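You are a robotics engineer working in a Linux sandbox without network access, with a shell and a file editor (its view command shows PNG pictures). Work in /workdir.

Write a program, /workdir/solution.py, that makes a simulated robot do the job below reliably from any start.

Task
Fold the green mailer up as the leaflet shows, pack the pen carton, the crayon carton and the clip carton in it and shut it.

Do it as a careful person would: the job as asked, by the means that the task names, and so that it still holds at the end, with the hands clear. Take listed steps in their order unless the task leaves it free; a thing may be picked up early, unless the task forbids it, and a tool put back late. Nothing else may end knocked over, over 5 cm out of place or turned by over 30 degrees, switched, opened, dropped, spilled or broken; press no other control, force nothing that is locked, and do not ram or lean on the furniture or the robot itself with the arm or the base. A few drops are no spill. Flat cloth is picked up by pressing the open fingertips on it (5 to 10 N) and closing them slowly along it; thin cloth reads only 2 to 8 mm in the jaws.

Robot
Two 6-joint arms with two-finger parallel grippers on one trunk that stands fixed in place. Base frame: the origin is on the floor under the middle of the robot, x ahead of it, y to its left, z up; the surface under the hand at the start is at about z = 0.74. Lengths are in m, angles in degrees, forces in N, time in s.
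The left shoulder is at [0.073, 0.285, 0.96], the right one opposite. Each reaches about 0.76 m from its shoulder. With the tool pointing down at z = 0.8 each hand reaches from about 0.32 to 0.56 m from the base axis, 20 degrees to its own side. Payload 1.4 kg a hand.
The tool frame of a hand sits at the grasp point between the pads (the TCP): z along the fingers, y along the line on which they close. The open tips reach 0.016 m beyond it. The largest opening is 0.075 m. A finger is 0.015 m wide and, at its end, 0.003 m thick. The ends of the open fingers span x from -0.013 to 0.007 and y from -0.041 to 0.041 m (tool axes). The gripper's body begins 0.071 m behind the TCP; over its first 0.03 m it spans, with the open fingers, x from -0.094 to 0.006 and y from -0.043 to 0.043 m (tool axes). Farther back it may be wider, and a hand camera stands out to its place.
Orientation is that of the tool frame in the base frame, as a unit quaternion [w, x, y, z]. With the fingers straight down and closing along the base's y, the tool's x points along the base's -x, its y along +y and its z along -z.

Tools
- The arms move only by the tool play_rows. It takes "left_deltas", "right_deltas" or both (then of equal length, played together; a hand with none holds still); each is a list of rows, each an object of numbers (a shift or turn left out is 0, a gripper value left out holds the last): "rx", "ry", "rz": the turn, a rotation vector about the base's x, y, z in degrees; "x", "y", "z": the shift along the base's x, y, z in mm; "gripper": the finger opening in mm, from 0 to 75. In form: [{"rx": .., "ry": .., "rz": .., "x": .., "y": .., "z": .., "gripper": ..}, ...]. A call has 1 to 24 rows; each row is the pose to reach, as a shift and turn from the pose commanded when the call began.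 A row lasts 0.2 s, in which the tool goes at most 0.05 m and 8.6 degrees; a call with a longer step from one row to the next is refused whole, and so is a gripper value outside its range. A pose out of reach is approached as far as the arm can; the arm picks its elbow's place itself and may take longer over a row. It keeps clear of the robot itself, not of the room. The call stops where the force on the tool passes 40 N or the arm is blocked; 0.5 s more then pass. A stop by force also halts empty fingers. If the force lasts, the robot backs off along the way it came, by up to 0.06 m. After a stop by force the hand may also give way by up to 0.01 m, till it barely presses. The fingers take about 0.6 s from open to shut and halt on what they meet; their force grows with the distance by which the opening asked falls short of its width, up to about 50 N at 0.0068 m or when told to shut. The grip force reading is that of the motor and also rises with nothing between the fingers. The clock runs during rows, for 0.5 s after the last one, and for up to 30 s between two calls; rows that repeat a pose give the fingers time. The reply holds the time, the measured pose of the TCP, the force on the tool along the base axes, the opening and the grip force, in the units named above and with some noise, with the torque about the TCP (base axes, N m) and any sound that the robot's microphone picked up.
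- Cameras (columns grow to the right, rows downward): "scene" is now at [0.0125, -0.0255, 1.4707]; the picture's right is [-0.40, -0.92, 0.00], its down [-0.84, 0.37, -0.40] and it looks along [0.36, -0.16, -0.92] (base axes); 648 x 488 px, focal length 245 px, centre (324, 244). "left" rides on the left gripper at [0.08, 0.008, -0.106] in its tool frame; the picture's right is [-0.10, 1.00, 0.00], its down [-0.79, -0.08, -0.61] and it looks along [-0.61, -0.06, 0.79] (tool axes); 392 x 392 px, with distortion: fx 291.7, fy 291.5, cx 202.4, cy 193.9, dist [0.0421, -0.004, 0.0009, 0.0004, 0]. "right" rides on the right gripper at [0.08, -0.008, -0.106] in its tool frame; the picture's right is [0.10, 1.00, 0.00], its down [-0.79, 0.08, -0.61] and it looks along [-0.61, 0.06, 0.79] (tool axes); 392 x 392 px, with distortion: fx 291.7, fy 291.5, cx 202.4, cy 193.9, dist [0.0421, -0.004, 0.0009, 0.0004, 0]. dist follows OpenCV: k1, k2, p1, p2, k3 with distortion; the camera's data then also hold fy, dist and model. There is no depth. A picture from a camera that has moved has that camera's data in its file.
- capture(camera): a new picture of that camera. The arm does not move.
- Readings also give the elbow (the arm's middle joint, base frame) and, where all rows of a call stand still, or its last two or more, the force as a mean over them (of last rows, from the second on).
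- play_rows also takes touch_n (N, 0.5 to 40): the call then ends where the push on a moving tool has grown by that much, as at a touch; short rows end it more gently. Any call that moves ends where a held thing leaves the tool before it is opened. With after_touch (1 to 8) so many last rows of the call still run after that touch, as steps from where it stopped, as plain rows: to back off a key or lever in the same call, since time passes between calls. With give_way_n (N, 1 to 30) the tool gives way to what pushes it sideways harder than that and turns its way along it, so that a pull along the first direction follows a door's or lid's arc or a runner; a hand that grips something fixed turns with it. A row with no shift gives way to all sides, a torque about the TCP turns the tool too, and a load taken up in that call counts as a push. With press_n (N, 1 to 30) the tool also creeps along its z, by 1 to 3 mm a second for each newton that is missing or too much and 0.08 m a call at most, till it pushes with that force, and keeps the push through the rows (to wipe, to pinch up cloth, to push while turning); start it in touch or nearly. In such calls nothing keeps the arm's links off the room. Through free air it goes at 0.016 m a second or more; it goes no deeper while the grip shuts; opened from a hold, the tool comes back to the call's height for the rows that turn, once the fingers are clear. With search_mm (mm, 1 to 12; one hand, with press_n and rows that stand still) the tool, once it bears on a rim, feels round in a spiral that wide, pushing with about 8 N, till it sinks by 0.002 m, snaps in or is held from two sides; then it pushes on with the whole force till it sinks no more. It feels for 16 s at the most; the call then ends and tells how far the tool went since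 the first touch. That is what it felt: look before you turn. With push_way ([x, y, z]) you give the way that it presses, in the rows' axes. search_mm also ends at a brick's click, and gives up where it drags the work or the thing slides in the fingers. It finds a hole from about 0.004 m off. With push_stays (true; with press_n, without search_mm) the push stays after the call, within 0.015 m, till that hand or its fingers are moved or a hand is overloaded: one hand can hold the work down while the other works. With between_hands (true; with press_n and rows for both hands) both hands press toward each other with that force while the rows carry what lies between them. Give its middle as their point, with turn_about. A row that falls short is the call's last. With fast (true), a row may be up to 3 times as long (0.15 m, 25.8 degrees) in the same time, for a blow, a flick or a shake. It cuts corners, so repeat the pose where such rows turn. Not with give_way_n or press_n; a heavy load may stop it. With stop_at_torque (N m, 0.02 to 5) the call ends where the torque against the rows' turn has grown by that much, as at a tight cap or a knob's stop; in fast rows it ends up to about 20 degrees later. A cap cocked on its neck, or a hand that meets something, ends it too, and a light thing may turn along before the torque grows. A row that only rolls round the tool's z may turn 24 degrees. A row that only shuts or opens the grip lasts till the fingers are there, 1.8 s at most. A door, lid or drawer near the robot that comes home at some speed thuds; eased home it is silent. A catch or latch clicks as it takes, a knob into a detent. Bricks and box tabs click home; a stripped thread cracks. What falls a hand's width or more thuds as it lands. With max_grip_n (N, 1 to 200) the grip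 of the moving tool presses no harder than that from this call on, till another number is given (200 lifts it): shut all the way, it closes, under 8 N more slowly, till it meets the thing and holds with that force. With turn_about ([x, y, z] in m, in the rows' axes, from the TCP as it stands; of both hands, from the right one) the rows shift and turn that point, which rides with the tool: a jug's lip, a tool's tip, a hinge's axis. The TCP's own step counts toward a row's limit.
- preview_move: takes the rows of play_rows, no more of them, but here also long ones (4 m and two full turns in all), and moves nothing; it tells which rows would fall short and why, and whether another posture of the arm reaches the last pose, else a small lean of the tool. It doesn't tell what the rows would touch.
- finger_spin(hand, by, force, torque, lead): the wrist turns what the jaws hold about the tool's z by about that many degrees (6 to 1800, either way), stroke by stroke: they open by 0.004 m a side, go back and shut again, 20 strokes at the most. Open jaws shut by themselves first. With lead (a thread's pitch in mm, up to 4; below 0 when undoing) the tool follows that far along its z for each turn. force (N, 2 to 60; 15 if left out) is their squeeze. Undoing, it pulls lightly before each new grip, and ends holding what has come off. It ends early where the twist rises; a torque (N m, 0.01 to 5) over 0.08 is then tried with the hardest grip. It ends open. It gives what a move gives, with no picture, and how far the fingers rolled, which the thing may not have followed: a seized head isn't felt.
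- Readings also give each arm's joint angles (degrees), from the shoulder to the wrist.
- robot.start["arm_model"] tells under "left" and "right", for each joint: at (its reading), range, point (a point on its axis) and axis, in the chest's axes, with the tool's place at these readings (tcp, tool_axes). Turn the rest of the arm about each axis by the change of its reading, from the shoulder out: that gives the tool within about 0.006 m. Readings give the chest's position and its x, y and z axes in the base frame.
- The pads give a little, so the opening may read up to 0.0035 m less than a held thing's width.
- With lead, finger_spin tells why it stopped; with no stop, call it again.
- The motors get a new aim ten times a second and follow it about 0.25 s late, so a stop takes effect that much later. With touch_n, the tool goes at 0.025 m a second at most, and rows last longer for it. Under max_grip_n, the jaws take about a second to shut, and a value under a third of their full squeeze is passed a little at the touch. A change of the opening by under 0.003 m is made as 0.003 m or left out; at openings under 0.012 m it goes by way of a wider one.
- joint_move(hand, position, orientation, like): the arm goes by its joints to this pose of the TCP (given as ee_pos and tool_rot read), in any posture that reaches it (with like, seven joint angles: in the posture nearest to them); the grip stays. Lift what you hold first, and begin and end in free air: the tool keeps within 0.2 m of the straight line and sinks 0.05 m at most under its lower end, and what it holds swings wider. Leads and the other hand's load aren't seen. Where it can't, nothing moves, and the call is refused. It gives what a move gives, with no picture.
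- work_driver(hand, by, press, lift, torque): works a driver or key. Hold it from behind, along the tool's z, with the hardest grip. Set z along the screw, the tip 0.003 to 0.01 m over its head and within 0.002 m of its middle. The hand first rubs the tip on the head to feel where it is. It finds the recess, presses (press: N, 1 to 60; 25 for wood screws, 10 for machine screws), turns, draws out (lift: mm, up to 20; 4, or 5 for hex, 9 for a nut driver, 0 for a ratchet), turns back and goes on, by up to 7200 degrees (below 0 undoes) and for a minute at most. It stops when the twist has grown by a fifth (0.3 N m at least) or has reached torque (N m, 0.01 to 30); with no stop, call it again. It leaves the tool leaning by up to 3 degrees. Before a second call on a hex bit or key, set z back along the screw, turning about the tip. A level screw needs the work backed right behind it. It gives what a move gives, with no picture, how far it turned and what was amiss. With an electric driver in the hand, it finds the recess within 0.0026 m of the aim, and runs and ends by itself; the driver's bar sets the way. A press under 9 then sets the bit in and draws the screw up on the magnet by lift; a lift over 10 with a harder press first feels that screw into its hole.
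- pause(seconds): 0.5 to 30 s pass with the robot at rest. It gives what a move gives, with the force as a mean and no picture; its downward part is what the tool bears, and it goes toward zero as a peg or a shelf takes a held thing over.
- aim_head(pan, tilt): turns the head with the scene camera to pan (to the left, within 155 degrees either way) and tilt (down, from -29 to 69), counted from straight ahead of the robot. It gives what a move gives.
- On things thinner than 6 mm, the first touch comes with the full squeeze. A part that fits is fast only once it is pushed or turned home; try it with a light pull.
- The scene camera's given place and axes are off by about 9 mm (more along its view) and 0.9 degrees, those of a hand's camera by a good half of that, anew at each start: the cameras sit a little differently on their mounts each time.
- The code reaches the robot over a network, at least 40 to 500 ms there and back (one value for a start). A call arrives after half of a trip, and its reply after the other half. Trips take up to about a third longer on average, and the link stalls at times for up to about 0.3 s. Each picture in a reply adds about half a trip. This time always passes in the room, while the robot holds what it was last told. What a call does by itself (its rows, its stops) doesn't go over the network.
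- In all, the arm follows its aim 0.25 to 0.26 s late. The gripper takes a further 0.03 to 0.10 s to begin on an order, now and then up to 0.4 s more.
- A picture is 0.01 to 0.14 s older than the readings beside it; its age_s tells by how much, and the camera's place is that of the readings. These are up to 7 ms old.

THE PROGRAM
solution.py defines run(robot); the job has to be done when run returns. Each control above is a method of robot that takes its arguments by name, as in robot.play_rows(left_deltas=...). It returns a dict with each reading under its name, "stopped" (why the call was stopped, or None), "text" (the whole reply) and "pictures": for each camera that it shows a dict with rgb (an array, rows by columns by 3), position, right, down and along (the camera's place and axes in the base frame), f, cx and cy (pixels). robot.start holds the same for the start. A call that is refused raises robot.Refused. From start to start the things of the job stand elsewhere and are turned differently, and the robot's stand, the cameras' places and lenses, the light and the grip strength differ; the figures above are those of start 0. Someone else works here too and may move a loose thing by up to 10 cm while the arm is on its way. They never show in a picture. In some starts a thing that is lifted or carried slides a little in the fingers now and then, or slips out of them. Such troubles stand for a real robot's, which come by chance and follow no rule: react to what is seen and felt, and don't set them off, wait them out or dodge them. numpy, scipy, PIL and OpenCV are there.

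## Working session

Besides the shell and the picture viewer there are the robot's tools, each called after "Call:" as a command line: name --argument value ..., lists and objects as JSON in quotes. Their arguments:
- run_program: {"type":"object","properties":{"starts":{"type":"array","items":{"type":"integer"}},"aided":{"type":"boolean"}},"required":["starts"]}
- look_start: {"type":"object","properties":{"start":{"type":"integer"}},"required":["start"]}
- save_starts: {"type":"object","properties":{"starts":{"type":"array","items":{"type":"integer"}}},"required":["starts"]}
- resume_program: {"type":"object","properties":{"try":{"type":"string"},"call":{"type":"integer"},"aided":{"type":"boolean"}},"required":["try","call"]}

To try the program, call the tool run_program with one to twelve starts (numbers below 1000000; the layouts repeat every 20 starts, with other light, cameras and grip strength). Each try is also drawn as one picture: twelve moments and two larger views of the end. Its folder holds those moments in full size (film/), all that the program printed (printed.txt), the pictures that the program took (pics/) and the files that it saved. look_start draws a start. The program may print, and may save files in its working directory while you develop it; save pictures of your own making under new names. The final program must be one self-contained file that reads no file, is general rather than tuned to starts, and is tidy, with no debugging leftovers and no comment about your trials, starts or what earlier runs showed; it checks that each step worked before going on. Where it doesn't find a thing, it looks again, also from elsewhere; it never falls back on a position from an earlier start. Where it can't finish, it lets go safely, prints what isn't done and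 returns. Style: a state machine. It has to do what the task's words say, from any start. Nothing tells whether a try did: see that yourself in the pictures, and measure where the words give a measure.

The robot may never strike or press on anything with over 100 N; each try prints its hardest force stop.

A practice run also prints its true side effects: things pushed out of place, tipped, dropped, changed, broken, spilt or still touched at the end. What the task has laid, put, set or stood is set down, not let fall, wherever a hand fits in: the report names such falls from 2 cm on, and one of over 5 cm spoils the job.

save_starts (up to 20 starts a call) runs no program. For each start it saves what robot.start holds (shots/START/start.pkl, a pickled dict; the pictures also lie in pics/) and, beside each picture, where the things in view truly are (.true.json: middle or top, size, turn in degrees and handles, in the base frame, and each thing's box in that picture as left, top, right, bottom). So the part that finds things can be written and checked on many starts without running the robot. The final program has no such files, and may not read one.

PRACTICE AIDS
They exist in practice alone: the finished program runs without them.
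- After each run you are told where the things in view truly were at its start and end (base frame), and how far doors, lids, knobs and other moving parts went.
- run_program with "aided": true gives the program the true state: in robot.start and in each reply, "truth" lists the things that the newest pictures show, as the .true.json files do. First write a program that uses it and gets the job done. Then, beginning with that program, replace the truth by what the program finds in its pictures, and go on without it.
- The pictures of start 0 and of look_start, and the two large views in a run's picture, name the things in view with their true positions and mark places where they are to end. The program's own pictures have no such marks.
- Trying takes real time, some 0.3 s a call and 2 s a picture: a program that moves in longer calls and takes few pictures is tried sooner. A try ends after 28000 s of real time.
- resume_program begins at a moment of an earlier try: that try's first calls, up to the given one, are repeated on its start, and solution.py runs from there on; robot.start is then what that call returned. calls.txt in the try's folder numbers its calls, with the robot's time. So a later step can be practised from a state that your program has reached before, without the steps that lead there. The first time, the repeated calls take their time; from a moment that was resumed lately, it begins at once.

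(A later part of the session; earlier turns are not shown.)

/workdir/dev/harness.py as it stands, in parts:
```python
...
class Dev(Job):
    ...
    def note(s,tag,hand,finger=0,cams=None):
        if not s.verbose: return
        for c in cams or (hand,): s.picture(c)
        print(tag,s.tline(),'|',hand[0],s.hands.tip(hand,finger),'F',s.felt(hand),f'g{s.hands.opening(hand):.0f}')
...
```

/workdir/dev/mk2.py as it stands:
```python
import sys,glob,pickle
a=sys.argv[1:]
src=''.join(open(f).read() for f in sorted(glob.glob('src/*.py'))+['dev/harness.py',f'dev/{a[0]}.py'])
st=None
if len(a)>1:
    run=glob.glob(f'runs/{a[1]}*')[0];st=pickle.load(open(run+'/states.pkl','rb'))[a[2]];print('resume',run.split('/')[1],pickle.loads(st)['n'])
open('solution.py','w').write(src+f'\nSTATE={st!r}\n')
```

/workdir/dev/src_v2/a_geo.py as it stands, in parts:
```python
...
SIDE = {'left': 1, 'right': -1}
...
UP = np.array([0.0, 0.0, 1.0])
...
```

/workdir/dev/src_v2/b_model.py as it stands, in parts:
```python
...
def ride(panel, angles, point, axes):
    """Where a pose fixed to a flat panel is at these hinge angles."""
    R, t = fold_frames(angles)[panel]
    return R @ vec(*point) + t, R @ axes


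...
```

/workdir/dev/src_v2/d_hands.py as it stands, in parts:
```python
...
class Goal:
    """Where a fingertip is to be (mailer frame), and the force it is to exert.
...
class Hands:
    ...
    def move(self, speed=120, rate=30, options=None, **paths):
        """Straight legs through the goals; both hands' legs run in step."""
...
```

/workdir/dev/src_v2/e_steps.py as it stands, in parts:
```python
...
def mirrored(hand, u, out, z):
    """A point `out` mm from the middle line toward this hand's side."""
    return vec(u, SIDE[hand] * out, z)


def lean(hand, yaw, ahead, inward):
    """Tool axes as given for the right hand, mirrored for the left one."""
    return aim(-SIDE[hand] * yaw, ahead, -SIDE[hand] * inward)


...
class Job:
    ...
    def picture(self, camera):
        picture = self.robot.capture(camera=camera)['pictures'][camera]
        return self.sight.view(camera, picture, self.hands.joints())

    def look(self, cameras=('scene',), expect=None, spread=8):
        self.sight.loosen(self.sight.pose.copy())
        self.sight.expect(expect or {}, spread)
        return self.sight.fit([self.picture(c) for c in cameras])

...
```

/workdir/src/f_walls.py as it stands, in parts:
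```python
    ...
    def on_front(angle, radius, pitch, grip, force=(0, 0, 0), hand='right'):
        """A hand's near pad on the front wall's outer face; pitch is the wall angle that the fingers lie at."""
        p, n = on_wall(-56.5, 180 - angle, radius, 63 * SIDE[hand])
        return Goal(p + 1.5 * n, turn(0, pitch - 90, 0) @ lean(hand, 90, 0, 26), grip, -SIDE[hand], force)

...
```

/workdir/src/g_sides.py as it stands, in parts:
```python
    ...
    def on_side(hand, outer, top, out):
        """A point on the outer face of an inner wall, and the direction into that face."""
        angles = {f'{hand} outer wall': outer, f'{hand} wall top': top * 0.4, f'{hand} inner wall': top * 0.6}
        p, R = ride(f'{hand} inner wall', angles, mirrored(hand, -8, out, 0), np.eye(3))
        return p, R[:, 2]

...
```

Call:
resume_program --try "065_start8" --call 148 --aided true

```text
start 8: the program ran to its end; ended at 306 s after 74 calls; force stops 0; side effects: pen mailer front is still touched; pen mailer right inner is still touched; picture: runs/066_start8/film.png
truly, at the start (base frame, m): green mailer middle [0.373, -0.047, 0.741], turned -86.0 degrees; pen carton middle [0.566, 0.187, 0.748], turned -64.0 degrees; green mailer inside top [0.377, -0.047, 0.743], turned -86.0 degrees; crayon carton middle [0.404, 0.281, 0.748], turned -97.0 degrees; clip carton middle [0.422, -0.38, 0.749], turned -116.0 degrees; green mailer right front ear middle [0.291, -0.179, 0.741], turned to -0.0 degrees (shut 90.0, open 0.0); green mailer front wall middle [0.28, -0.054, 0.741], turned to 0.0 degrees (shut 90.0, open 0.0); green mailer right outer wall middle [0.383, -0.187, 0.741], turned to -0.0 degrees (shut 90.0, open 0.0); green mailer right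 wall top middle [0.386, -0.226, 0.741], turned to 0.0 degrees (shut 90.0, open 0.0); green mailer right inner wall middle [0.389, -0.265, 0.741], turned to 0.0 degrees (shut 90.0, open 0.0); green mailer right back ear middle [0.473, -0.165, 0.741], turned to 0.0 degrees (shut 90.0, open 0.0); green mailer back wall middle [0.466, -0.04, 0.741], turned to -0.0 degrees (shut 90.0, open 0.0); green mailer left front ear middle [0.272, 0.071, 0.741], turned to -0.0 degrees (shut 90.0, open 0.0); green mailer left outer wall middle [0.363, 0.093, 0.741], turned to -0.0 degrees (shut 90.0, open 0.0); green mailer right lid wing middle [0.565, -0.152, 0.741], turned to 0.0 degrees (shut 90.0, open 0.0); green mailer left back ear middle [0.455, 0.085, 0.741], turned to 0.0 degrees (shut 90.0, open 0.0)
truly, at the end (base frame, m): green mailer middle [0.398, -0.043, 0.741], turned -91.0 degrees; green mailer inside top [0.402, -0.044, 0.743], turned -91.0 degrees; crayon carton middle [0.404, 0.281, 0.748], turned -97.0 degrees; clip carton middle [0.422, -0.38, 0.749], turned -116.0 degrees; green mailer right inner wall middle [0.396, -0.13, 0.785], turned to 104.9 degrees (shut 90.0, open 0.0); green mailer right outer wall middle [0.396, -0.147, 0.778], turned to 88.9 degrees (shut 90.0, open 0.0); green mailer right front ear middle [0.365, -0.143, 0.776], turned to 89.5 degrees (shut 90.0, open 0.0); green mailer right wall top middle [0.396, -0.145, 0.817], turned to 55.6 degrees (shut 90.0, open 0.0); green mailer left front ear middle [0.345, 0.083, 0.777], turned to 0.1 degrees (shut 90.0, open 0.0); green mailer front wall middle [0.342, -0.042, 0.778], turned to 91.2 degrees (shut 90.0, open 0.0); green mailer left outer wall middle [0.401, 0.097, 0.742], turned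 to 0.3 degrees (shut 90.0, open 0.0); green mailer right back ear middle [0.487, -0.17, 0.742], turned to 0.6 degrees (shut 90.0, open 0.0); green mailer left wall top middle [0.401, 0.136, 0.742], turned to -0.0 degrees (shut 90.0, open 0.0); green mailer back wall middle [0.491, -0.045, 0.742], turned to -0.0 degrees (shut 90.0, open 0.0); green mailer left back ear middle [0.492, 0.08, 0.742], turned to 0.3 degrees (shut 90.0, open 0.0); green mailer left inner wall middle [0.402, 0.176, 0.742], turned to -0.0 degrees (shut 90.0, open 0.0)
truly, parts that move: green mailer right front ear turns from 90 (shut) to 0 (open) degrees: -0 at the start, -0 to 130.9 on the way, 89.5 at the end; green mailer front wall turns from 90 (shut) to 0 (open) degrees: 0 at the start, 0 to 125.4 on the way, 91.2 at the end; green mailer right outer wall turns from 90 (shut) to 0 (open) degrees: -0 at the start, -0 to 90.4 on the way, 88.9 at the end; green mailer right wall top turns from 90 (shut) to 0 (open) degrees: 0 at the start, 0 to 68.5 on the way, 55.6 at the end; green mailer right inner wall turns from 90 (shut) to 0 (open) degrees: 0 at the start, 0 to 120.9 on the way, 104.9 at the end; green mailer right back ear turns from 90 (shut) to 0 (open) degrees: 0 at the start, 0 to 0.6 on the way, 0.6 at the end; green mailer back wall turns from 90 (shut) to 0 (open) degrees: -0 at the start, -1.2 to -0 on the way, -0 at the end; green mailer left front ear turns from 90 (shut) to 0 (open) degrees: -0 at the start, -0 to 0.1 on the way, 0.1 at the end
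.1] 0.67 
under fw=67 rfe=67 riw=32 rlw=20 row=6 rwt=16 @398,-45,-1 | r [  -1.3 -187.1   12.4] F [-0.8  1.7  0. ] g0
40 fw=67 rfe=67 riw=16 rlw=20 row=37 rwt=8 @398,-45,-1 | r [  -5.9 -160.7   46.9] F [ 0.2  2.9 -0.8] g0
up fw=67 rfe=87 riw=15 rlw=20 row=84 rwt=6 @398,-45,-1 | r [ -11.3 -105.4   69.4] F [ 1.3  3.5 -1.7] g0
  look fw=92 rfe=89 riw=15 rlw=20 row=84 rwt=6 @398,-45,-1 | est [391.5 -33.8   1.4] 0.92 
75 fw=92 rfe=90 riw=33 rlw=20 row=90 rwt=46 @399,-43,0 | r [ -7.7 -61.8  88.9] F [ 0.2  2.8 -3.1] g70
astride fw=91 rfe=90 riw=46 rlw=20 row=90 rwt=66 @399,-43,0 | r [  -3.6 -102.6   50. ] F [ 0.4  0.6 -4.7] g52
p42 fw=91 rfe=90 riw=66 rlw=20 row=90 rwt=68 @399,-43,0 | r [  -3.7 -101.3   42.9] F [ 0.4 -0.  -3.6] g42
p26 fw=91 rfe=90 riw=90 rlw=20 row=90 rwt=68 @399,-43,0 | r [  -2.9 -101.3   36.6] F [ 0.1 -0.6 -2.8] g26
w78 fw=80 rfe=89 riw=91 rlw=20 row=89 rwt=68 @399,-43,-1 tilt2 | l [-72.   63.4  46.7] F [ 1.4 -1.2 -8.9] g2
 pinch fw=81 rfe=90 riw=114 rlw=20 row=90 rwt=66 @398,-43,-1 tilt2 | r [  -3.1 -102.1   35.2] F [ 0.3 -0.7 -2.1] g8
 down fw=81 rfe=90 riw=115 row=90 rwt=65 @398,-43,-1 tilt2 | r [  -3.9 -102.3   34.3] F [  0.5  -0.6 -11.8] g8
 open fw=80 rfe=89 riw=105 row=89 rwt=57 @398,-43,-1 tilt1 | r [  -4.9 -102.9   30.4] F [-0.1 -0.6 -1.1] g26
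w83 fw=83 rfe=89 riw=105 row=89 rwt=56 @398,-44,-1 | l [-68.2  64.4  46. ] F [-0.1  0.2 -6.6] g2
 pinch fw=83 rfe=90 riw=118 row=90 rwt=62 @398,-44,-1 | r [  -4.5 -102.5   28.6] F [-0.3 -1.2  1.4] g8
 down fw=83 rfe=90 riw=118 row=90 rwt=62 @398,-44,-1 | r [  -5.3 -103.2   27.8] F [-0.2 -1.  -8.2] g8
 open fw=83 rfe=89 riw=104 row=89 rwt=58 @398,-44,-1 | r [  -6.3 -103.3   30.7] F [-0.3 -0.6 -0.1] g26
w87 fw=86 rfe=89 riw=105 row=89 rwt=56 @398,-44,-1 | l [-64.9  64.5  46.1] F [-0.2  0.4 -6.1] g2
 pinch fw=86 rfe=90 riw=120 row=90 rwt=60 @398,-44,-1 | r [  -4.9 -102.5   30.2] F [-0.2 -1.2  1. ] g8
 down fw=86 rfe=90 riw=120 row=90 rwt=60 @398,-44,-1 | r [  -5.9 -102.7   29.5] F [-0.1 -1.  -8.5] g8
 open fw=86 rfe=89 riw=104 row=89 rwt=56 @398,-44,-1 | r [  -6.7 -102.    31.7] F [ 0.  -0.6 -0.9] g26
w92 fw=91 rfe=90 riw=105 row=89 rwt=55 @398,-44,-1 | l [-60.5  65.   45.7] F [-0.3  0.6 -5.8] g3
 pinch fw=91 rfe=90 riw=121 row=90 rwt=59 @398,-43,-1 | r [  -5.4 -102.3   31. ] F [ 0.1 -1.   0.2] g8
 down fw=91 rfe=90 riw=121 row=90 rwt=59 @398,-43,-1 | r [  -6.2 -102.6   29.8] F [ 0.  -0.9 -8.9] g8
 open fw=91 rfe=90 riw=105 row=89 rwt=56 @398,-43,-1 | r [  -6.3 -101.8   30.8] F [-0.1 -0.8 -0.3] g26
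```

```bash
cd /workdir
for r in 047 048 050; do echo == $r; cut -c1-170 runs/${r}_*/printed.txt | tail -14; done
```

```text
== 047
nudged bw=60 fw=92 lbe=70 lfe=71 lid=-14 rbe=71 rfe=75 riw=15 rwt=4 @392,-48,5 | r [-59.2 -82.6  39.6] F [ 0.6 -0.5  1.6] g0
nudged bw=92 fw=72 lbe=70 lfe=71 rbe=71 rfe=75 rlw=12 rwt=4 @392,-48,5 | r [ 62.9 -82.7  33.2] F [-3.7  0.7  1.2] g0
  look bw=75 fw=72 lbe=70 lfe=71 lid=-14 riw=15 rwt=4 @391,-45,5 | est [383.1 -32.3   6.6] 0.78 rfe~75 rbe~73 rlw~21
on ears bw=74 fw=79 lbe=70 lfe=71 lid=-14 riw=15 rwt=4 @391,-45,5 | l [ 6.6 93.  75.3] F [-0.3 -2.2 -6.8] g75
(88, 67, 55, 10) bw=76 fw=80 lbe=75 lfe=72 lid=-14 riw=15 rwt=4 @390,-45,5 | l [ 6.2 90.3 70.7] F [-0.1 -4.5 -7.6] g55
(82, 63, 35, 10) bw=85 fw=72 lbe=94 lfe=71 lid=-14 riw=15 rwt=4 @390,-45,5 | l [ 2.6 80.4 68.8] F [ 1.  -2.6 -6.9] g34
(78, 58, 18, 10) bw=92 fw=72 lbe=93 lfe=71 lid=-14 riw=15 rwt=4 @394,-47,4 | l [ 3.  77.3 64.6] F [ 1.1 -3.5 -7.3] g18
== 048
  look bw=75 fw=72 lbe=70 lfe=71 lid=-14 riw=15 rwt=4 @391,-45,5 | est [382.8 -32.8   6.7] 0.64 rfe~75 rbe~73 rlw~21
over bw=75 fw=72 lbe=70 lfe=72 lid=-14 riw=15 rwt=4 @391,-45,5 | l [-0.9 88.6 81.4] F [ 0.7 -2.3 -1. ] g75
on bw=75 fw=76 lbe=70 lfe=75 lid=-14 riw=15 rwt=4 @391,-45,5 | l [ 4.8 87.7 76.8] F [-0.2 -2.3 -6.7] g75
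pressed bw=71 fw=92 lbe=70 lfe=72 lid=-14 riw=15 rwt=4 @374,-47,5 | l [ 5.1 91.  66.8] F [ -4.5  -6.3 -18. ] g75
half lbe=70 lfe=73 low=3 rbe=71 rfe=75 riw=113 rlw=20 row=3 rwt=20 @375,-46,6 tilt3 | r [ -9.  -94.1  94.6] F [-0.1  2.4 -0.2] g72
draw55 bw=62 lbe=60 lfe=71 rbe=71 rfe=75 riw=107 row=5 rwt=18 @375,-46,5 | l [22.  92.9 56.9] F [ -8.7  -5.4 -23.7] g56
draw40 lbe=51 lfe=71 rbe=71 rfe=75 riw=108 rlw=20 row=5 rwt=18 @375,-47,5 | l [19.  94.4 60.6] F [ -8.9  -8.2 -27.3] g43
draw28 lbe=34 lfe=71 rbe=71 rfe=75 riw=109 rlw=20 row=6 rwt=18 @374,-47,5 | l [17.9 96.7 64.2] F [ -8.5 -11.5 -28.9] g31
astride lbe=31 lfe=71 rbe=71 rfe=75 riw=65 rlw=35 rwt=7 @378,-49,7 | r [ -8.9 -91.3  48.6] F [ 0.1  2.1 -2.8] g53
pinch42 fw=71 lbe=27 lfe=71 rbe=71 rfe=75 riw=65 rwt=7 @383,-51,10 | r [ -5.8 -96.9  41.6] F [-0.4  1.8 -1.3] g42
pinch26 fw=69 lbe=23 lfe=71 rbe=71 rfe=75 riw=65 rwt=7 @386,-52,12 | r [  -1.6 -100.3   39.5] F [-0.6  1.6 -2.2] g33
pinch14 fw=69 lbe=22 lfe=71 rbe=71 rfe=75 riw=65 rwt=7 @386,-53,12 tilt1 | r [   0.9 -104.    38.2] F [-0.1  1.6 -5.8] g33
pinch0 fw=69 lbe=21 lfe=71 rbe=71 rfe=75 riw=65 rwt=7 @386,-53,12 tilt1 | r [   2.7 -106.2   37.5] F [-0.6  1.3 -3. ] g33
== 050
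  look bw=75 fw=72 lbe=70 lfe=71 lid=-14 riw=15 rwt=4 @391,-45,5 | est [382.7 -32.1   6.7] 0.76 rfe~76 rbe~73 rlw~21
over bw=75 fw=72 lbe=70 lfe=71 lid=-14 riw=15 rwt=4 @391,-45,5 | l [  0.4 112.4  81.7] F [ 0.6 -0.1 -2.9] g75
on bw=76 fw=72 lbe=65 lfe=71 lid=-14 riw=15 rwt=4 @391,-45,5 | l [ -1.5 115.5  69.7] F [ 0.3 -0.2 -6.5] g75
pressed bw=84 fw=74 lbe=49 lfe=61 lid=-14 riw=15 rwt=4 @391,-45,5 tilt1 | l [ -3.3 123.1  64.9] F [ -0.2  -0.7 -10.7] g64
half lbe=41 lfe=49 rbe=87 rfe=85 riw=51 rlw=20 row=75 rwt=22 @391,-45,5 | r [ -8.2 -87.2 102.1] F [ 0.1  1.4 -2.6] g72
draw54 lbe=45 lfe=48 rbe=86 rfe=86 riw=51 rlw=20 row=75 rwt=22 @391,-45,5 | l [ -5.3 129.9  60.5] F [-0.4 -1.6 -9.4] g54
draw44 lbe=52 lfe=44 rbe=85 rfe=88 riw=51 rlw=20 row=75 rwt=22 @391,-45,5 | l [ -3.3 132.4  56.1] F [-1.  -1.8 -8.4] g44
draw34 lbe=54 lfe=46 rbe=85 rfe=89 riw=52 rlw=20 row=75 rwt=22 @389,-45,6 | l [ -6.3 132.   52.1] F [-0.6 -1.7 -8.5] g34
draw24 lbe=54 lfe=55 rbe=85 rfe=84 riw=52 rlw=20 row=75 rwt=21 @389,-44,6 | l [-16.7 131.7  39.1] F [-0.4 -0.4 -0.9] g24
astride fw=72 lbe=54 lfe=55 rbe=89 rfe=89 riw=95 row=90 rwt=23 @389,-43,6 | r [ -6.9 -79.2  53.3] F [-0.1  0.  -1.8] g52
pinch42 fw=72 lbe=54 lfe=56 rbe=89 rfe=89 riw=114 row=89 rwt=22 @389,-41,6 | r [ -5.7 -81.5  44.1] F [ 0.2 -0.4 -3.1] g42
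pinch26 fw=72 lbe=54 lfe=56 rbe=90 rfe=89 riw=119 row=90 rwt=29 @389,-41,7 | r [ -4.9 -83.8  42. ] F [ 1.5 -1.  -7.4] g29
pinch14 fw=72 lbe=54 lfe=56 rbe=90 rfe=90 riw=119 row=90 rwt=34 @389,-40,7 | r [ -4.  -88.   41.7] F [ 2.1 -1.  -9.3] g24
pinch0 fw=72 lbe=54 lfe=54 rbe=90 rfe=89 riw=117 row=90 rwt=38 @391,-43,7 | r [ -2.5 -91.1  42.1] F [ 1.9 -1.5 -7.1] g23
```

```bash
cd /workdir; ls runs/066_start8/pics | tail -30 | tr '\n' ' '; python3 dev/show.py 066 -3,-4 600
```

```text
224_scene.json 224_scene.png 228_scene.json 228_scene.png 229_right.json 229_right.png 231_scene.json 231_scene.png 233_scene.json 233_scene.png 235_scene.json 235_scene.png 239_scene.json 239_scene.png 240_right.json 240_right.png 242_scene.json 242_scene.png 244_scene.json 244_scene.png 246_scene.json 246_scene.png 250_scene.json 250_scene.png 251_right.json 251_right.png 253_scene.json 253_scene.png 255_scene.json 255_scene.png runs/066_start8 2
```

View /workdir/runs/066_start8/film.png

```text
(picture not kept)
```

```bash
cd /workdir; cat > dev/w3.py <<'E'
def job(j):
    H=j.hands;hand='right';finger=-SIDE[hand]
    def fw(a,F=9): return j.on_front(a,46,a,0,(0,0,-F),'left')
    def folding(top, out, tilt, grip, force):
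        p, n = j.on_side(hand, 90, top, out)
        return Goal(p, lean(hand, 0, 15, tilt), grip, finger, force * n)
    def fork(out,z,tilt,grip,down):
        return Goal(mirrored(hand,-8,out,z),lean(hand,0,15,tilt),grip,finger,-down*UP)
    H.move(left=fw(THETA))
    H.move(right=[folding(40, 195, 48, 25, 1.5), folding(60, 222, 48, 55, 1.5), folding(75, 229, 42, 70, 2)], speed=80)
    j.note('A',hand,finger,('scene',))
    for s in ((67,80,26,52,3),(81,77,18,30,5),(82,68,14,26,6),(82,58,8,25,6),(87,44,0,18,5),(94,32,0,11,5),(99,28,0,0,0),(99,28,0,0,0),(85,30,0,30,0)):
        try: H.move(right=fork(*s),speed=50)
        except Trouble as e: print(e)
        j.note(str(s),hand,finger,('scene',))
    j.picture('right')
THETA=91
E
python3 dev/mk2.py w3 066 up
```

```text
resume 066_start8 170
```

Call:
resume_program --try "066_start8" --call 170 --aided true

```text
start 8: the program ran to its end; ended at 277 s after 22 calls; force stops 0; side effects: pen mailer front is still touched; pen mailer right inner is still touched; picture: runs/067_start8/film.png
truly, at the start (base frame, m): green mailer middle [0.373, -0.047, 0.741], turned -86.0 degrees; pen carton middle [0.566, 0.187, 0.748], turned -64.0 degrees; green mailer inside top [0.377, -0.047, 0.743], turned -86.0 degrees; crayon carton middle [0.404, 0.281, 0.748], turned -97.0 degrees; clip carton middle [0.422, -0.38, 0.749], turned -116.0 degrees; green mailer right front ear middle [0.291, -0.179, 0.741], turned to -0.0 degrees (shut 90.0, open 0.0); green mailer front wall middle [0.28, -0.054, 0.741], turned to 0.0 degrees (shut 90.0, open 0.0); green mailer right outer wall middle [0.383, -0.187, 0.741], turned to -0.0 degrees (shut 90.0, open 0.0); green mailer right wall top middle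 [0.386, -0.226, 0.741], turned to 0.0 degrees (shut 90.0, open 0.0); green mailer right inner wall middle [0.389, -0.265, 0.741], turned to 0.0 degrees (shut 90.0, open 0.0); green mailer right back ear middle [0.473, -0.165, 0.741], turned to 0.0 degrees (shut 90.0, open 0.0); green mailer back wall middle [0.466, -0.04, 0.741], turned to -0.0 degrees (shut 90.0, open 0.0); green mailer left front ear middle [0.272, 0.071, 0.741], turned to -0.0 degrees (shut 90.0, open 0.0); green mailer left outer wall middle [0.363, 0.093, 0.741], turned to -0.0 degrees (shut 90.0, open 0.0); green mailer right lid wing middle [0.565, -0.152, 0.741], turned to 0.0 degrees (shut 90.0, open 0.0); green mailer left back ear middle [0.455, 0.085, 0.741], turned to 0.0 degrees (shut 90.0, open 0.0)
truly, at the end (base frame, m): green mailer middle [0.4, -0.039, 0.741], turned -90.0 degrees; crayon carton middle [0.404, 0.281, 0.748], turned -97.0 degrees; clip carton middle [0.422, -0.38, 0.749], turned -116.0 degrees; green mailer right outer wall middle [0.399, -0.142, 0.778], turned to 89.4 degrees (shut 90.0, open 0.0); green mailer right inner wall middle [0.399, -0.129, 0.782], turned to 104.6 degrees (shut 90.0, open 0.0); green mailer right front ear middle [0.369, -0.139, 0.776], turned to 89.5 degrees (shut 90.0, open 0.0); green mailer right wall top middle [0.399, -0.14, 0.816], turned to 64.5 degrees (shut 90.0, open 0.0); green mailer left front ear middle [0.345, 0.087, 0.777], turned to 0.1 degrees (shut 90.0, open 0.0); green mailer front wall middle [0.344, -0.038, 0.778], turned to 90.8 degrees (shut 90.0, open 0.0); green mailer left outer wall middle [0.401, 0.101, 0.742], turned to 0.4 degrees (shut 90.0, open 0.0); green mailer right back ear middle [0.491, -0.164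, 0.742], turned to 0.6 degrees (shut 90.0, open 0.0); green mailer left wall top middle [0.401, 0.141, 0.742], turned to -0.0 degrees (shut 90.0, open 0.0); green mailer back wall middle [0.493, -0.039, 0.741], turned to -0.0 degrees (shut 90.0, open 0.0); green mailer left back ear middle [0.492, 0.086, 0.742], turned to 0.5 degrees (shut 90.0, open 0.0); green mailer left inner wall middle [0.401, 0.18, 0.742], turned to -0.0 degrees (shut 90.0, open 0.0); green mailer right lid wing middle [0.583, -0.158, 0.751], turned to 19.6 degrees (shut 90.0, open 0.0)
truly, parts that move: green mailer right front ear turns from 90 (shut) to 0 (open) degrees: -0 at the start, -0 to 90 on the way, 89.5 at the end; green mailer front wall turns from 90 (shut) to 0 (open) degrees: 0 at the start, 0 to 91.7 on the way, 90.8 at the end; green mailer right outer wall turns from 90 (shut) to 0 (open) degrees: -0 at the start, -0 to 90.4 on the way, 89.4 at the end; green mailer right wall top turns from 90 (shut) to 0 (open) degrees: 0 at the start, 0 to 74.3 on the way, 64.5 at the end; green mailer right inner wall turns from 90 (shut) to 0 (open) degrees: 0 at the start, 0 to 111.9 on the way, 104.6 at the end; green mailer right back ear turns from 90 (shut) to 0 (open) degrees: 0 at the start, 0 to 0.6 on the way, 0.6 at the end; green mailer back wall turns from 90 (shut) to 0 (open) degrees: -0 at the start, -0.2 to -0 on the way, -0 at the end; green mailer left front ear turns from 90 (shut) to 0 (open) degrees: -0 at the start, -0 to 0.1 on the way, 0.1 at the end
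A fw=91 rfe=90 riw=32 rlw=20 row=90 rwt=46 @400,-38,0 | r [ -7.8 -61.7  87.5] F [ 0.1  2.6 -2.6] g70
(67, 80, 26, 52, 3) fw=91 rfe=89 riw=34 rlw=20 row=86 rwt=59 @400,-38,0 | r [ -7.1 -65.9  80.6] F [ 0.  -0.2 -4.3] g52
(81, 77, 18, 30, 5) fw=91 rfe=89 riw=49 rlw=20 row=79 rwt=66 @399,-38,0 | r [ -7.2 -77.8  72.5] F [-1.3 -2.5 -0.3] g32
(82, 68, 14, 26, 6) fw=91 rfe=89 riw=82 rlw=20 row=82 rwt=41 @399,-38,0 | r [ -7.6 -79.6  70. ] F [ 0.1 -0.4 -8. ] g27
  !! 180 {'stopped in row 1 (right hand)': 'the held thing left the tool; the commanded pose is now the measured one'}
a move was broken off: stopped in row 1 (right hand): the held thing left the tool; the commanded pose is now the measured one
(82, 58, 8, 25, 6) fw=91 rfe=89 riw=86 rlw=20 row=88 rwt=60 @400,-38,0 | r [ -6.2 -74.6  57.7] F [0. 0. 0.] g24
(87, 44, 0, 18, 5) fw=91 rfe=90 riw=98 rlw=20 row=89 rwt=74 @400,-38,0 | r [ -8.  -83.6  39.5] F [-0.5 -1.2 -2.6] g18
(94, 32, 0, 11, 5) fw=91 rfe=90 riw=105 rlw=20 row=90 rwt=70 @400,-39,0 | r [ -7.6 -86.1  34.3] F [ 0.9 -1.2 -8.9] g12
(99, 28, 0, 0, 0) fw=91 rfe=90 riw=112 rlw=20 row=90 rwt=68 @400,-39,0 | r [ -7.3 -89.4  34.6] F [ 1.5 -0.4 -7.2] g8
(99, 28, 0, 0, 0) fw=91 rfe=90 riw=112 rlw=20 row=90 rwt=68 @400,-39,0 | r [ -7.3 -89.4  34.6] F [ 1.5 -0.4 -7.2] g8
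(85, 30, 0, 30, 0) fw=91 rfe=90 riw=105 rlw=20 row=89 rwt=64 @400,-39,0 | r [ -7.  -80.8  32.4] F [ 0.  -1.1 -0.5] g28
```

```bash
cd /workdir; cat > dev/w3.py <<'E'
def job(j):
    H=j.hands;hand='right';finger=-SIDE[hand]
    def fw(a,F=9): return j.on_front(a,46,a,0,(0,0,-F),'left')
    def folding(total, r, tilt, grip, force, drag=0.0):
        top=np.clip(total-35,5,95)
        angles = {f'{hand} outer wall': 90, f'{hand} wall top': top, f'{hand} inner wall': total-top}
        p, R = ride(f'{hand} inner wall', angles, mirrored(hand, -8, 183+r, 0), np.eye(3))
        return Goal(p, lean(hand, 0, 15, tilt), grip, finger, force * R[:,2]+drag*SIDE[hand]*R[:,1])
    H.move(left=fw(THETA))
    H.move(right=[folding(30, 15, 48, 25, 1.5), folding(50, 38, 48, 55, 1.5), folding(75, 40, 42, 62, 2,.5)], speed=80)
    j.note('A',hand,finger,('scene',));j.look()
    for s in ((95,45,24,58,2.2,1),(115,52,8,57,2,1.2),(140,58,0,48,2,1.2),(160,61,0,32,1.5,1),(172,62,0,18,1,1),(180,62,0,0,0,0),(180,62,0,0,0,0),(165,62,0,30,0,0)):
        try: H.move(right=folding(*s),speed=60)
        except Trouble as e: print(e)
        j.note(str(s),hand,finger,('scene',))
    j.picture('right')
THETA=91
E
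python3 dev/mk2.py w3 066 up
```

```text
resume 066_start8 170
```

Call:
resume_program --try "066_start8" --call 170 --aided true

```text
start 8: the program ran to its end; ended at 278 s after 21 calls; force stops 0; side effects: pen mailer front is still touched; picture: runs/068_start8/film.png
truly, at the start (base frame, m): green mailer middle [0.373, -0.047, 0.741], turned -86.0 degrees; pen carton middle [0.566, 0.187, 0.748], turned -64.0 degrees; green mailer inside top [0.377, -0.047, 0.743], turned -86.0 degrees; crayon carton middle [0.404, 0.281, 0.748], turned -97.0 degrees; clip carton middle [0.422, -0.38, 0.749], turned -116.0 degrees; green mailer right front ear middle [0.291, -0.179, 0.741], turned to -0.0 degrees (shut 90.0, open 0.0); green mailer front wall middle [0.28, -0.054, 0.741], turned to 0.0 degrees (shut 90.0, open 0.0); green mailer right outer wall middle [0.383, -0.187, 0.741], turned to -0.0 degrees (shut 90.0, open 0.0); green mailer right wall top middle [0.386, -0.226, 0.741], turned to 0.0 degrees (shut 90.0, open 0.0); green mailer right inner wall middle [0.389, -0.265, 0.741], turned to 0.0 degrees (shut 90.0, open 0.0); green mailer right back ear middle [0.473, -0.165, 0.741], turned to 0.0 degrees (shut 90.0, open 0.0); green mailer back wall middle [0.466, -0.04, 0.741], turned to -0.0 degrees (shut 90.0, open 0.0); green mailer left front ear middle [0.272, 0.071, 0.741], turned to -0.0 degrees (shut 90.0, open 0.0); green mailer left outer wall middle [0.363, 0.093, 0.741], turned to -0.0 degrees (shut 90.0, open 0.0); green mailer right lid wing middle [0.565, -0.152, 0.741], turned to 0.0 degrees (shut 90.0, open 0.0); green mailer left back ear middle [0.455, 0.085, 0.741], turned to 0.0 degrees (shut 90.0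, open 0.0)
truly, at the end (base frame, m): green mailer middle [0.4, -0.042, 0.742], turned -91.0 degrees; green mailer inside top [0.404, -0.042, 0.743], turned -91.0 degrees; crayon carton middle [0.404, 0.281, 0.748], turned -97.0 degrees; clip carton middle [0.422, -0.38, 0.749], turned -116.0 degrees; green mailer right inner wall middle [0.399, -0.138, 0.78], turned to 98.3 degrees (shut 90.0, open 0.0); green mailer right outer wall middle [0.399, -0.145, 0.779], turned to 89.7 degrees (shut 90.0, open 0.0); green mailer right front ear middle [0.368, -0.141, 0.777], turned to 89.5 degrees (shut 90.0, open 0.0); green mailer right wall top middle [0.399, -0.141, 0.816], turned to 81.0 degrees (shut 90.0, open 0.0); green mailer left front ear middle [0.345, 0.084, 0.777], turned to 0.1 degrees (shut 90.0, open 0.0); green mailer front wall middle [0.344, -0.041, 0.778], turned to 90.5 degrees (shut 90.0, open 0.0); green mailer left outer wall middle [0.401, 0.098, 0.742], turned to 0.4 degrees (shut 90.0, open 0.0); green mailer right back ear middle [0.49, -0.168, 0.743], turned to 0.6 degrees (shut 90.0, open 0.0); green mailer left wall top middle [0.402, 0.138, 0.742], turned to -0.0 degrees (shut 90.0, open 0.0); green mailer back wall middle [0.493, -0.043, 0.742], turned to -0.0 degrees (shut 90.0, open 0.0); green mailer left back ear middle [0.493, 0.083, 0.742], turned to 0.5 degrees (shut 90.0, open 0.0); green mailer left inner wall middle [0.402, 0.177, 0.742], turned to -0.0 degrees (shut 90.0, open 0.0)
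truly, parts that move: green mailer right front ear turns from 90 (shut) to 0 (open) degrees: -0 at the start, -0 to 90 on the way, 89.5 at the end; green mailer front wall turns from 90 (shut) to 0 (open) degrees: 0 at the start, 0 to 91.7 on the way, 90.5 at the end; green mailer right outer wall turns from 90 (shut) to 0 (open) degrees: -0 at the start, -0 to 90.4 on the way, 89.7 at the end; green mailer right wall top turns from 90 (shut) to 0 (open) degrees: 0 at the start, 0 to 97.9 on the way, 81 at the end; green mailer right inner wall turns from 90 (shut) to 0 (open) degrees: 0 at the start, 0 to 99.5 on the way, 98.3 at the end; green mailer right back ear turns from 90 (shut) to 0 (open) degrees: 0 at the start, 0 to 0.6 on the way, 0.6 at the end; green mailer back wall turns from 90 (shut) to 0 (open) degrees: -0 at the start, -0 to -0 on the way, -0 at the end; green mailer left front ear turns from 90 (shut) to 0 (open) degrees: -0 at the start, -0 to 0.1 on the way, 0.1 at the end
A fw=91 rfe=90 riw=32 row=90 rwt=46 @399,-41,0 | r [ -8.8 -63.6  87.8] F [ 0.5  2.6 -3.4] g61
  look fw=91 rfe=90 riw=32 row=90 rwt=46 @399,-41,0 | est [392.2 -29.4   1.7] 0.81 rlw~19
(95, 45, 24, 58, 2.2, 1) fw=91 rfe=90 riw=31 row=90 rwt=67 @399,-41,0 | r [ -9.4 -53.7  74. ] F [-0.2  0.4 -2.2] g58
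(115, 52, 8, 57, 2, 1.2) fw=91 rfe=90 riw=30 row=90 rwt=91 @399,-41,0 | r [ -9.6 -50.4  51.7] F [-0.3 -0.1 -1.5] g58
(140, 58, 0, 48, 2, 1.2) fw=91 rfe=90 riw=47 row=89 rwt=98 @399,-41,0 | r [ -9.1 -60.7  29.2] F [ 0.5 -0.7 -3.8] g48
(160, 61, 0, 32, 1.5, 1) fw=91 rfe=90 riw=63 row=89 rwt=98 @399,-41,0 | r [ -7.4 -75.3  16.8] F [ 0.4 -0.9 -4.7] g33
  !! 183 {'heard': 'click, click', 'stopped in row 4 (right hand)': 'the held thing left the tool; the commanded pose is now the measured one'}
a move was broken off: stopped in row 4 (right hand): the held thing left the tool; the commanded pose is now the measured one
(172, 62, 0, 18, 1, 1) fw=91 rfe=90 riw=99 row=90 rwt=80 @400,-42,0 | r [-11.5 -91.4   9.8] F [0. 0. 0.] g18
(180, 62, 0, 0, 0, 0) fw=91 rfe=90 riw=100 row=90 rwt=81 @400,-42,-1 | r [-11.9 -94.    9.5] F [0.6 0.2 0.7] g8
(180, 62, 0, 0, 0, 0) fw=91 rfe=90 riw=100 row=90 rwt=81 @400,-42,-1 | r [-12.  -93.9   9.5] F [0.6 0.2 0.8] g8
(165, 62, 0, 30, 0, 0) fw=90 rfe=90 riw=98 row=90 rwt=81 @400,-42,-1 | r [-10.1 -81.6  13. ] F [-0.1  0.2  2.3] g28
```

```bash
cd /workdir
cp dev/w3.py dev/w3_latch.py; sed -n '/def on_front/,$p' dev/src_v2/f_walls.py; for r in 045 051 040; do echo == $r; cut -c1-150 runs/${r}_*/printed.txt | tail -9; done; sed -n '/^def job/,/^STATE/p' runs/051*/solution.py | cut -c1-220 | head -30;  sed -n '/^def job/,/^STATE/p' runs/045*/solution.py | cut -c1-220 | head -14
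```

```text
== 045
press14 bw=70 fw=146 lfe=-21 lid=-14 rfe=-21 rlw=20 @391,-47,4 | r [ -9.4 -59.5  33.1] F [  3.3  -0.2 -15.8] g38
[-2.4, -0.8, 14.7]
press17 bw=70 fw=148 lfe=-27 lid=-14 rfe=-27 rlw=20 @391,-47,4 | r [ -8.  -59.3  30.9] F [  4.3  -0.3 -19.2] g38
[-4.2, -0.8, 17.5]
press20 bw=70 fw=150 lfe=-33 lid=-14 rfe=-33 rlw=20 @391,-47,4 | r [ -6.7 -59.5  29.1] F [  5.4  -0.1 -22.5] g38
[-4.7, -0.1, 20.9]
press23 bw=70 fw=153 lfe=-43 lid=-14 rfe=-43 rlw=20 @391,-47,4 | r [ -5.3 -59.4  26.6] F [  5.8  -0.1 -24.1] g38
[-5.4, -0.6, 22.0]
  look bw=70 fw=79 lfe=-21 lid=-14 rfe=-21 rlw=20 @390,-50,4 | est [382.1 -37.9   5.7] 0.84 tf~-2
== 051
L on bw=70 fw=147 lfe=-24 rfe=-24 rlw=20 @391,-47,4 | l [-8.9 86.  39.5] F [  1.1  -2.2 -10.4] g0
left20 bw=70 fw=158 lfe=-60 rfe=-62 @391,-47,4 | l [-4.8 89.  26.9] F [-7.   7.3 -8.5] g0
[-0.9, -0.2, 17.7] [-0.5, 0.3, 1.5]
right20 bw=70 fw=158 lfe=-59 rfe=-64 @391,-47,4 | r [  2.8 -63.4  21.8] F [-6.5 -1.1  9.4] g38
[-0.6, -1.7, 19.0] [-1.6, -0.1, 18.5]
left30 bw=70 fw=157 lfe=-51 rfe=-62 @391,-47,4 | l [-10.   92.6  18.2] F [ 24.4 -43.6 -92.9] g0
[-7.7, 4.9, 34.7] [-0.4, 0.3, 21.8]
  !! 202 {'stopped in row 13 (left hand)': 'the force on the tool passed its limit at 40 N (the readings are from after the stop); the commanded pose 
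TROUBLE a move was broken off: stopped in row 13 (left hand): the force on the tool passed its limit at 40 N (the readings are from after the stop); t
== 040
  look rlw=20 @366,-43,3 | est [359.2 -32.    5. ] 0.62 fw~22 bw~75 lid~-15
  look rlw=20 @385,-45,1 | est [378.5 -33.1   2.6] 0.97 fw~17 bw~72 lid~-17
  look bw=70 fw=21 lid=-14 @385,-45,1 | est [377.6 -33.2   2.6] 0.82 tf~-3 rlw~21
engaged bw=70 fw=25 lid=-14 @385,-45,1 | r [-116.   -64.2   12.6] F [ 1.9  0.4 -0.6] g50
up bw=70 fw=82 lid=-14 @391,-48,4 | r [-54.2 -70.1  61.1] F [ 8.2  2.3 -6.5] g34
  a111/104+0.0 bw=70 fw=100 lid=-14 rlw=20 @392,-48,4 | r [-35.6 -69.3  61. ] F [ 4.3  0.6 -0.9] g34
  a130/125+-1.3 bw=70 fw=122 lid=-14 rlw=20 @392,-48,4 | r [-15.2 -68.4  53.6] F [ 4.2  0.5 -3.2] g34
  a145/144+-2.0 bw=70 fw=139 lfe=-7 lid=-14 rfe=-7 rlw=20 @392,-48,4 | r [ -2.1 -67.5  42.4] F [  8.3   2.  -10.6] g34
  look rlw=20 @391,-47,4 | est [383.4 -34.4   5.9] 0.73 fw~71 bw~71 lid~-15
def job(j):
    H=j.hands
    p,n=on_wall(-56.5,180-145,60,85);ax=lean('left',90,8,32)
    H.swing(left=Goal(p+90*UP,ax,0));H.move(left=Goal(p+12*UP,ax,0));H.move(left=[Goal(p+2*n,ax,0),Goal(p+2*n,ax,0,force=-8*UP)],speed=25)
    j.note('L on','left',0,('scene',));j.ckpt('both')
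    for f in (20,30):
        for h in HANDS:
            H.press(h,vec(1.5,0,-f));j.note(f'{h}{f}',h,0,('scene',));print(H.reply['left_ft_force'],H.reply['right_ft_force'])
    j.ckpt('pressed')
    H.ease('left');j.lift('left',height=120);H.resync('left');j.note('L off','left',0,('scene',))
    H.ease('right');j.note('eased','right',1,('scene',))
    ax=lean('right',90,25,8)
    H.move(right=[Goal((-30,-60,62),ax,38,1),Goal((-60,-60,66),ax,38,1),Goal((-95,-60,66),ax,38,1),Goal((-95,-60,130),ax,38,1)],speed=80);H.resync('right')
    j.look(('scene','right'),{'front wall':88,'right front ear':-25,'left front ear':-25});j.ckpt('over')

STATE=b'\x80\x04\x95\xcdY\x00\x00\x00\x00\x00\x00}\x94(\x8c\x01n\x94K\xbd\x8c\x05sight\x94}\x94(\x8c\x01x\x94\x8c\x16numpy._core.multiarray\x94\x8c\x0c_reconstruct\x94\x93\x94\x8c\x05numpy\x94\x8c\x07ndarray\x94\x93\x94K
def job(j):
    H=j.hands;push=front_push
    j.hold('left', 18, 25, (72, 0, 25), 22, (-2, 0));j.look()
    H.swing(right=push(70,back=20,up=50));H.move(right=[push(70,back=15),push(70)],speed=60)
    H.move(right=[push(a,0) for a in (85,100)],speed=80);j.note('100','right',1,('scene',))
    H.move(right=[push(a,0) for a in (115,130)]+[push(140,force=(3,0,-10))],speed=80);j.note('140','right',1,('scene',));j.ckpt('140')
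    j.unhold('left');H.swing(left=Goal(mirrored('left', -40, 260, 170), lean('left', 70, 0, 30), 75))
    H.move(right=[push(142,force=(2,0,-11),tilt=(8,8))]);j.note('vert','right',1,('scene',));j.ckpt('vert')
    for a,f in ((150,14),(158,17),(165,20),(170,23)):
        H.move(right=[push(a,force=(1.5,0,-f),tilt=(8,8))]*2,speed=40);j.note(f'press{f}','right',1,('scene',));print(H.reply['right_ft_force'])
    H.move(right=[push(140,force=(0,0,-5),tilt=(8,8)),push(115,tilt=(15,8)),push(85,tilt=(25,8),back=10),push(70,back=30),push(70,back=30,up=70)],speed=80)
    j.look(('scene','right'),{'front wall':88,'right front ear':-15,'left front ear':-15});j.ckpt('over')

STATE=b'\x80\x04\x955Z\x00\x00\x00\x00\x00\x00}\x94(\x8c\x01n\x94K\xa6\x8c\x05sight\x94}\x94(\x8c\x01x\x94\x8c\x16numpy._core.multiarray\x94\x8c\x0c_reconstruct\x94\x93\x94\x8c\x05numpy\x94\x8c\x07ndarray\x94\x93\x94K\x0
```

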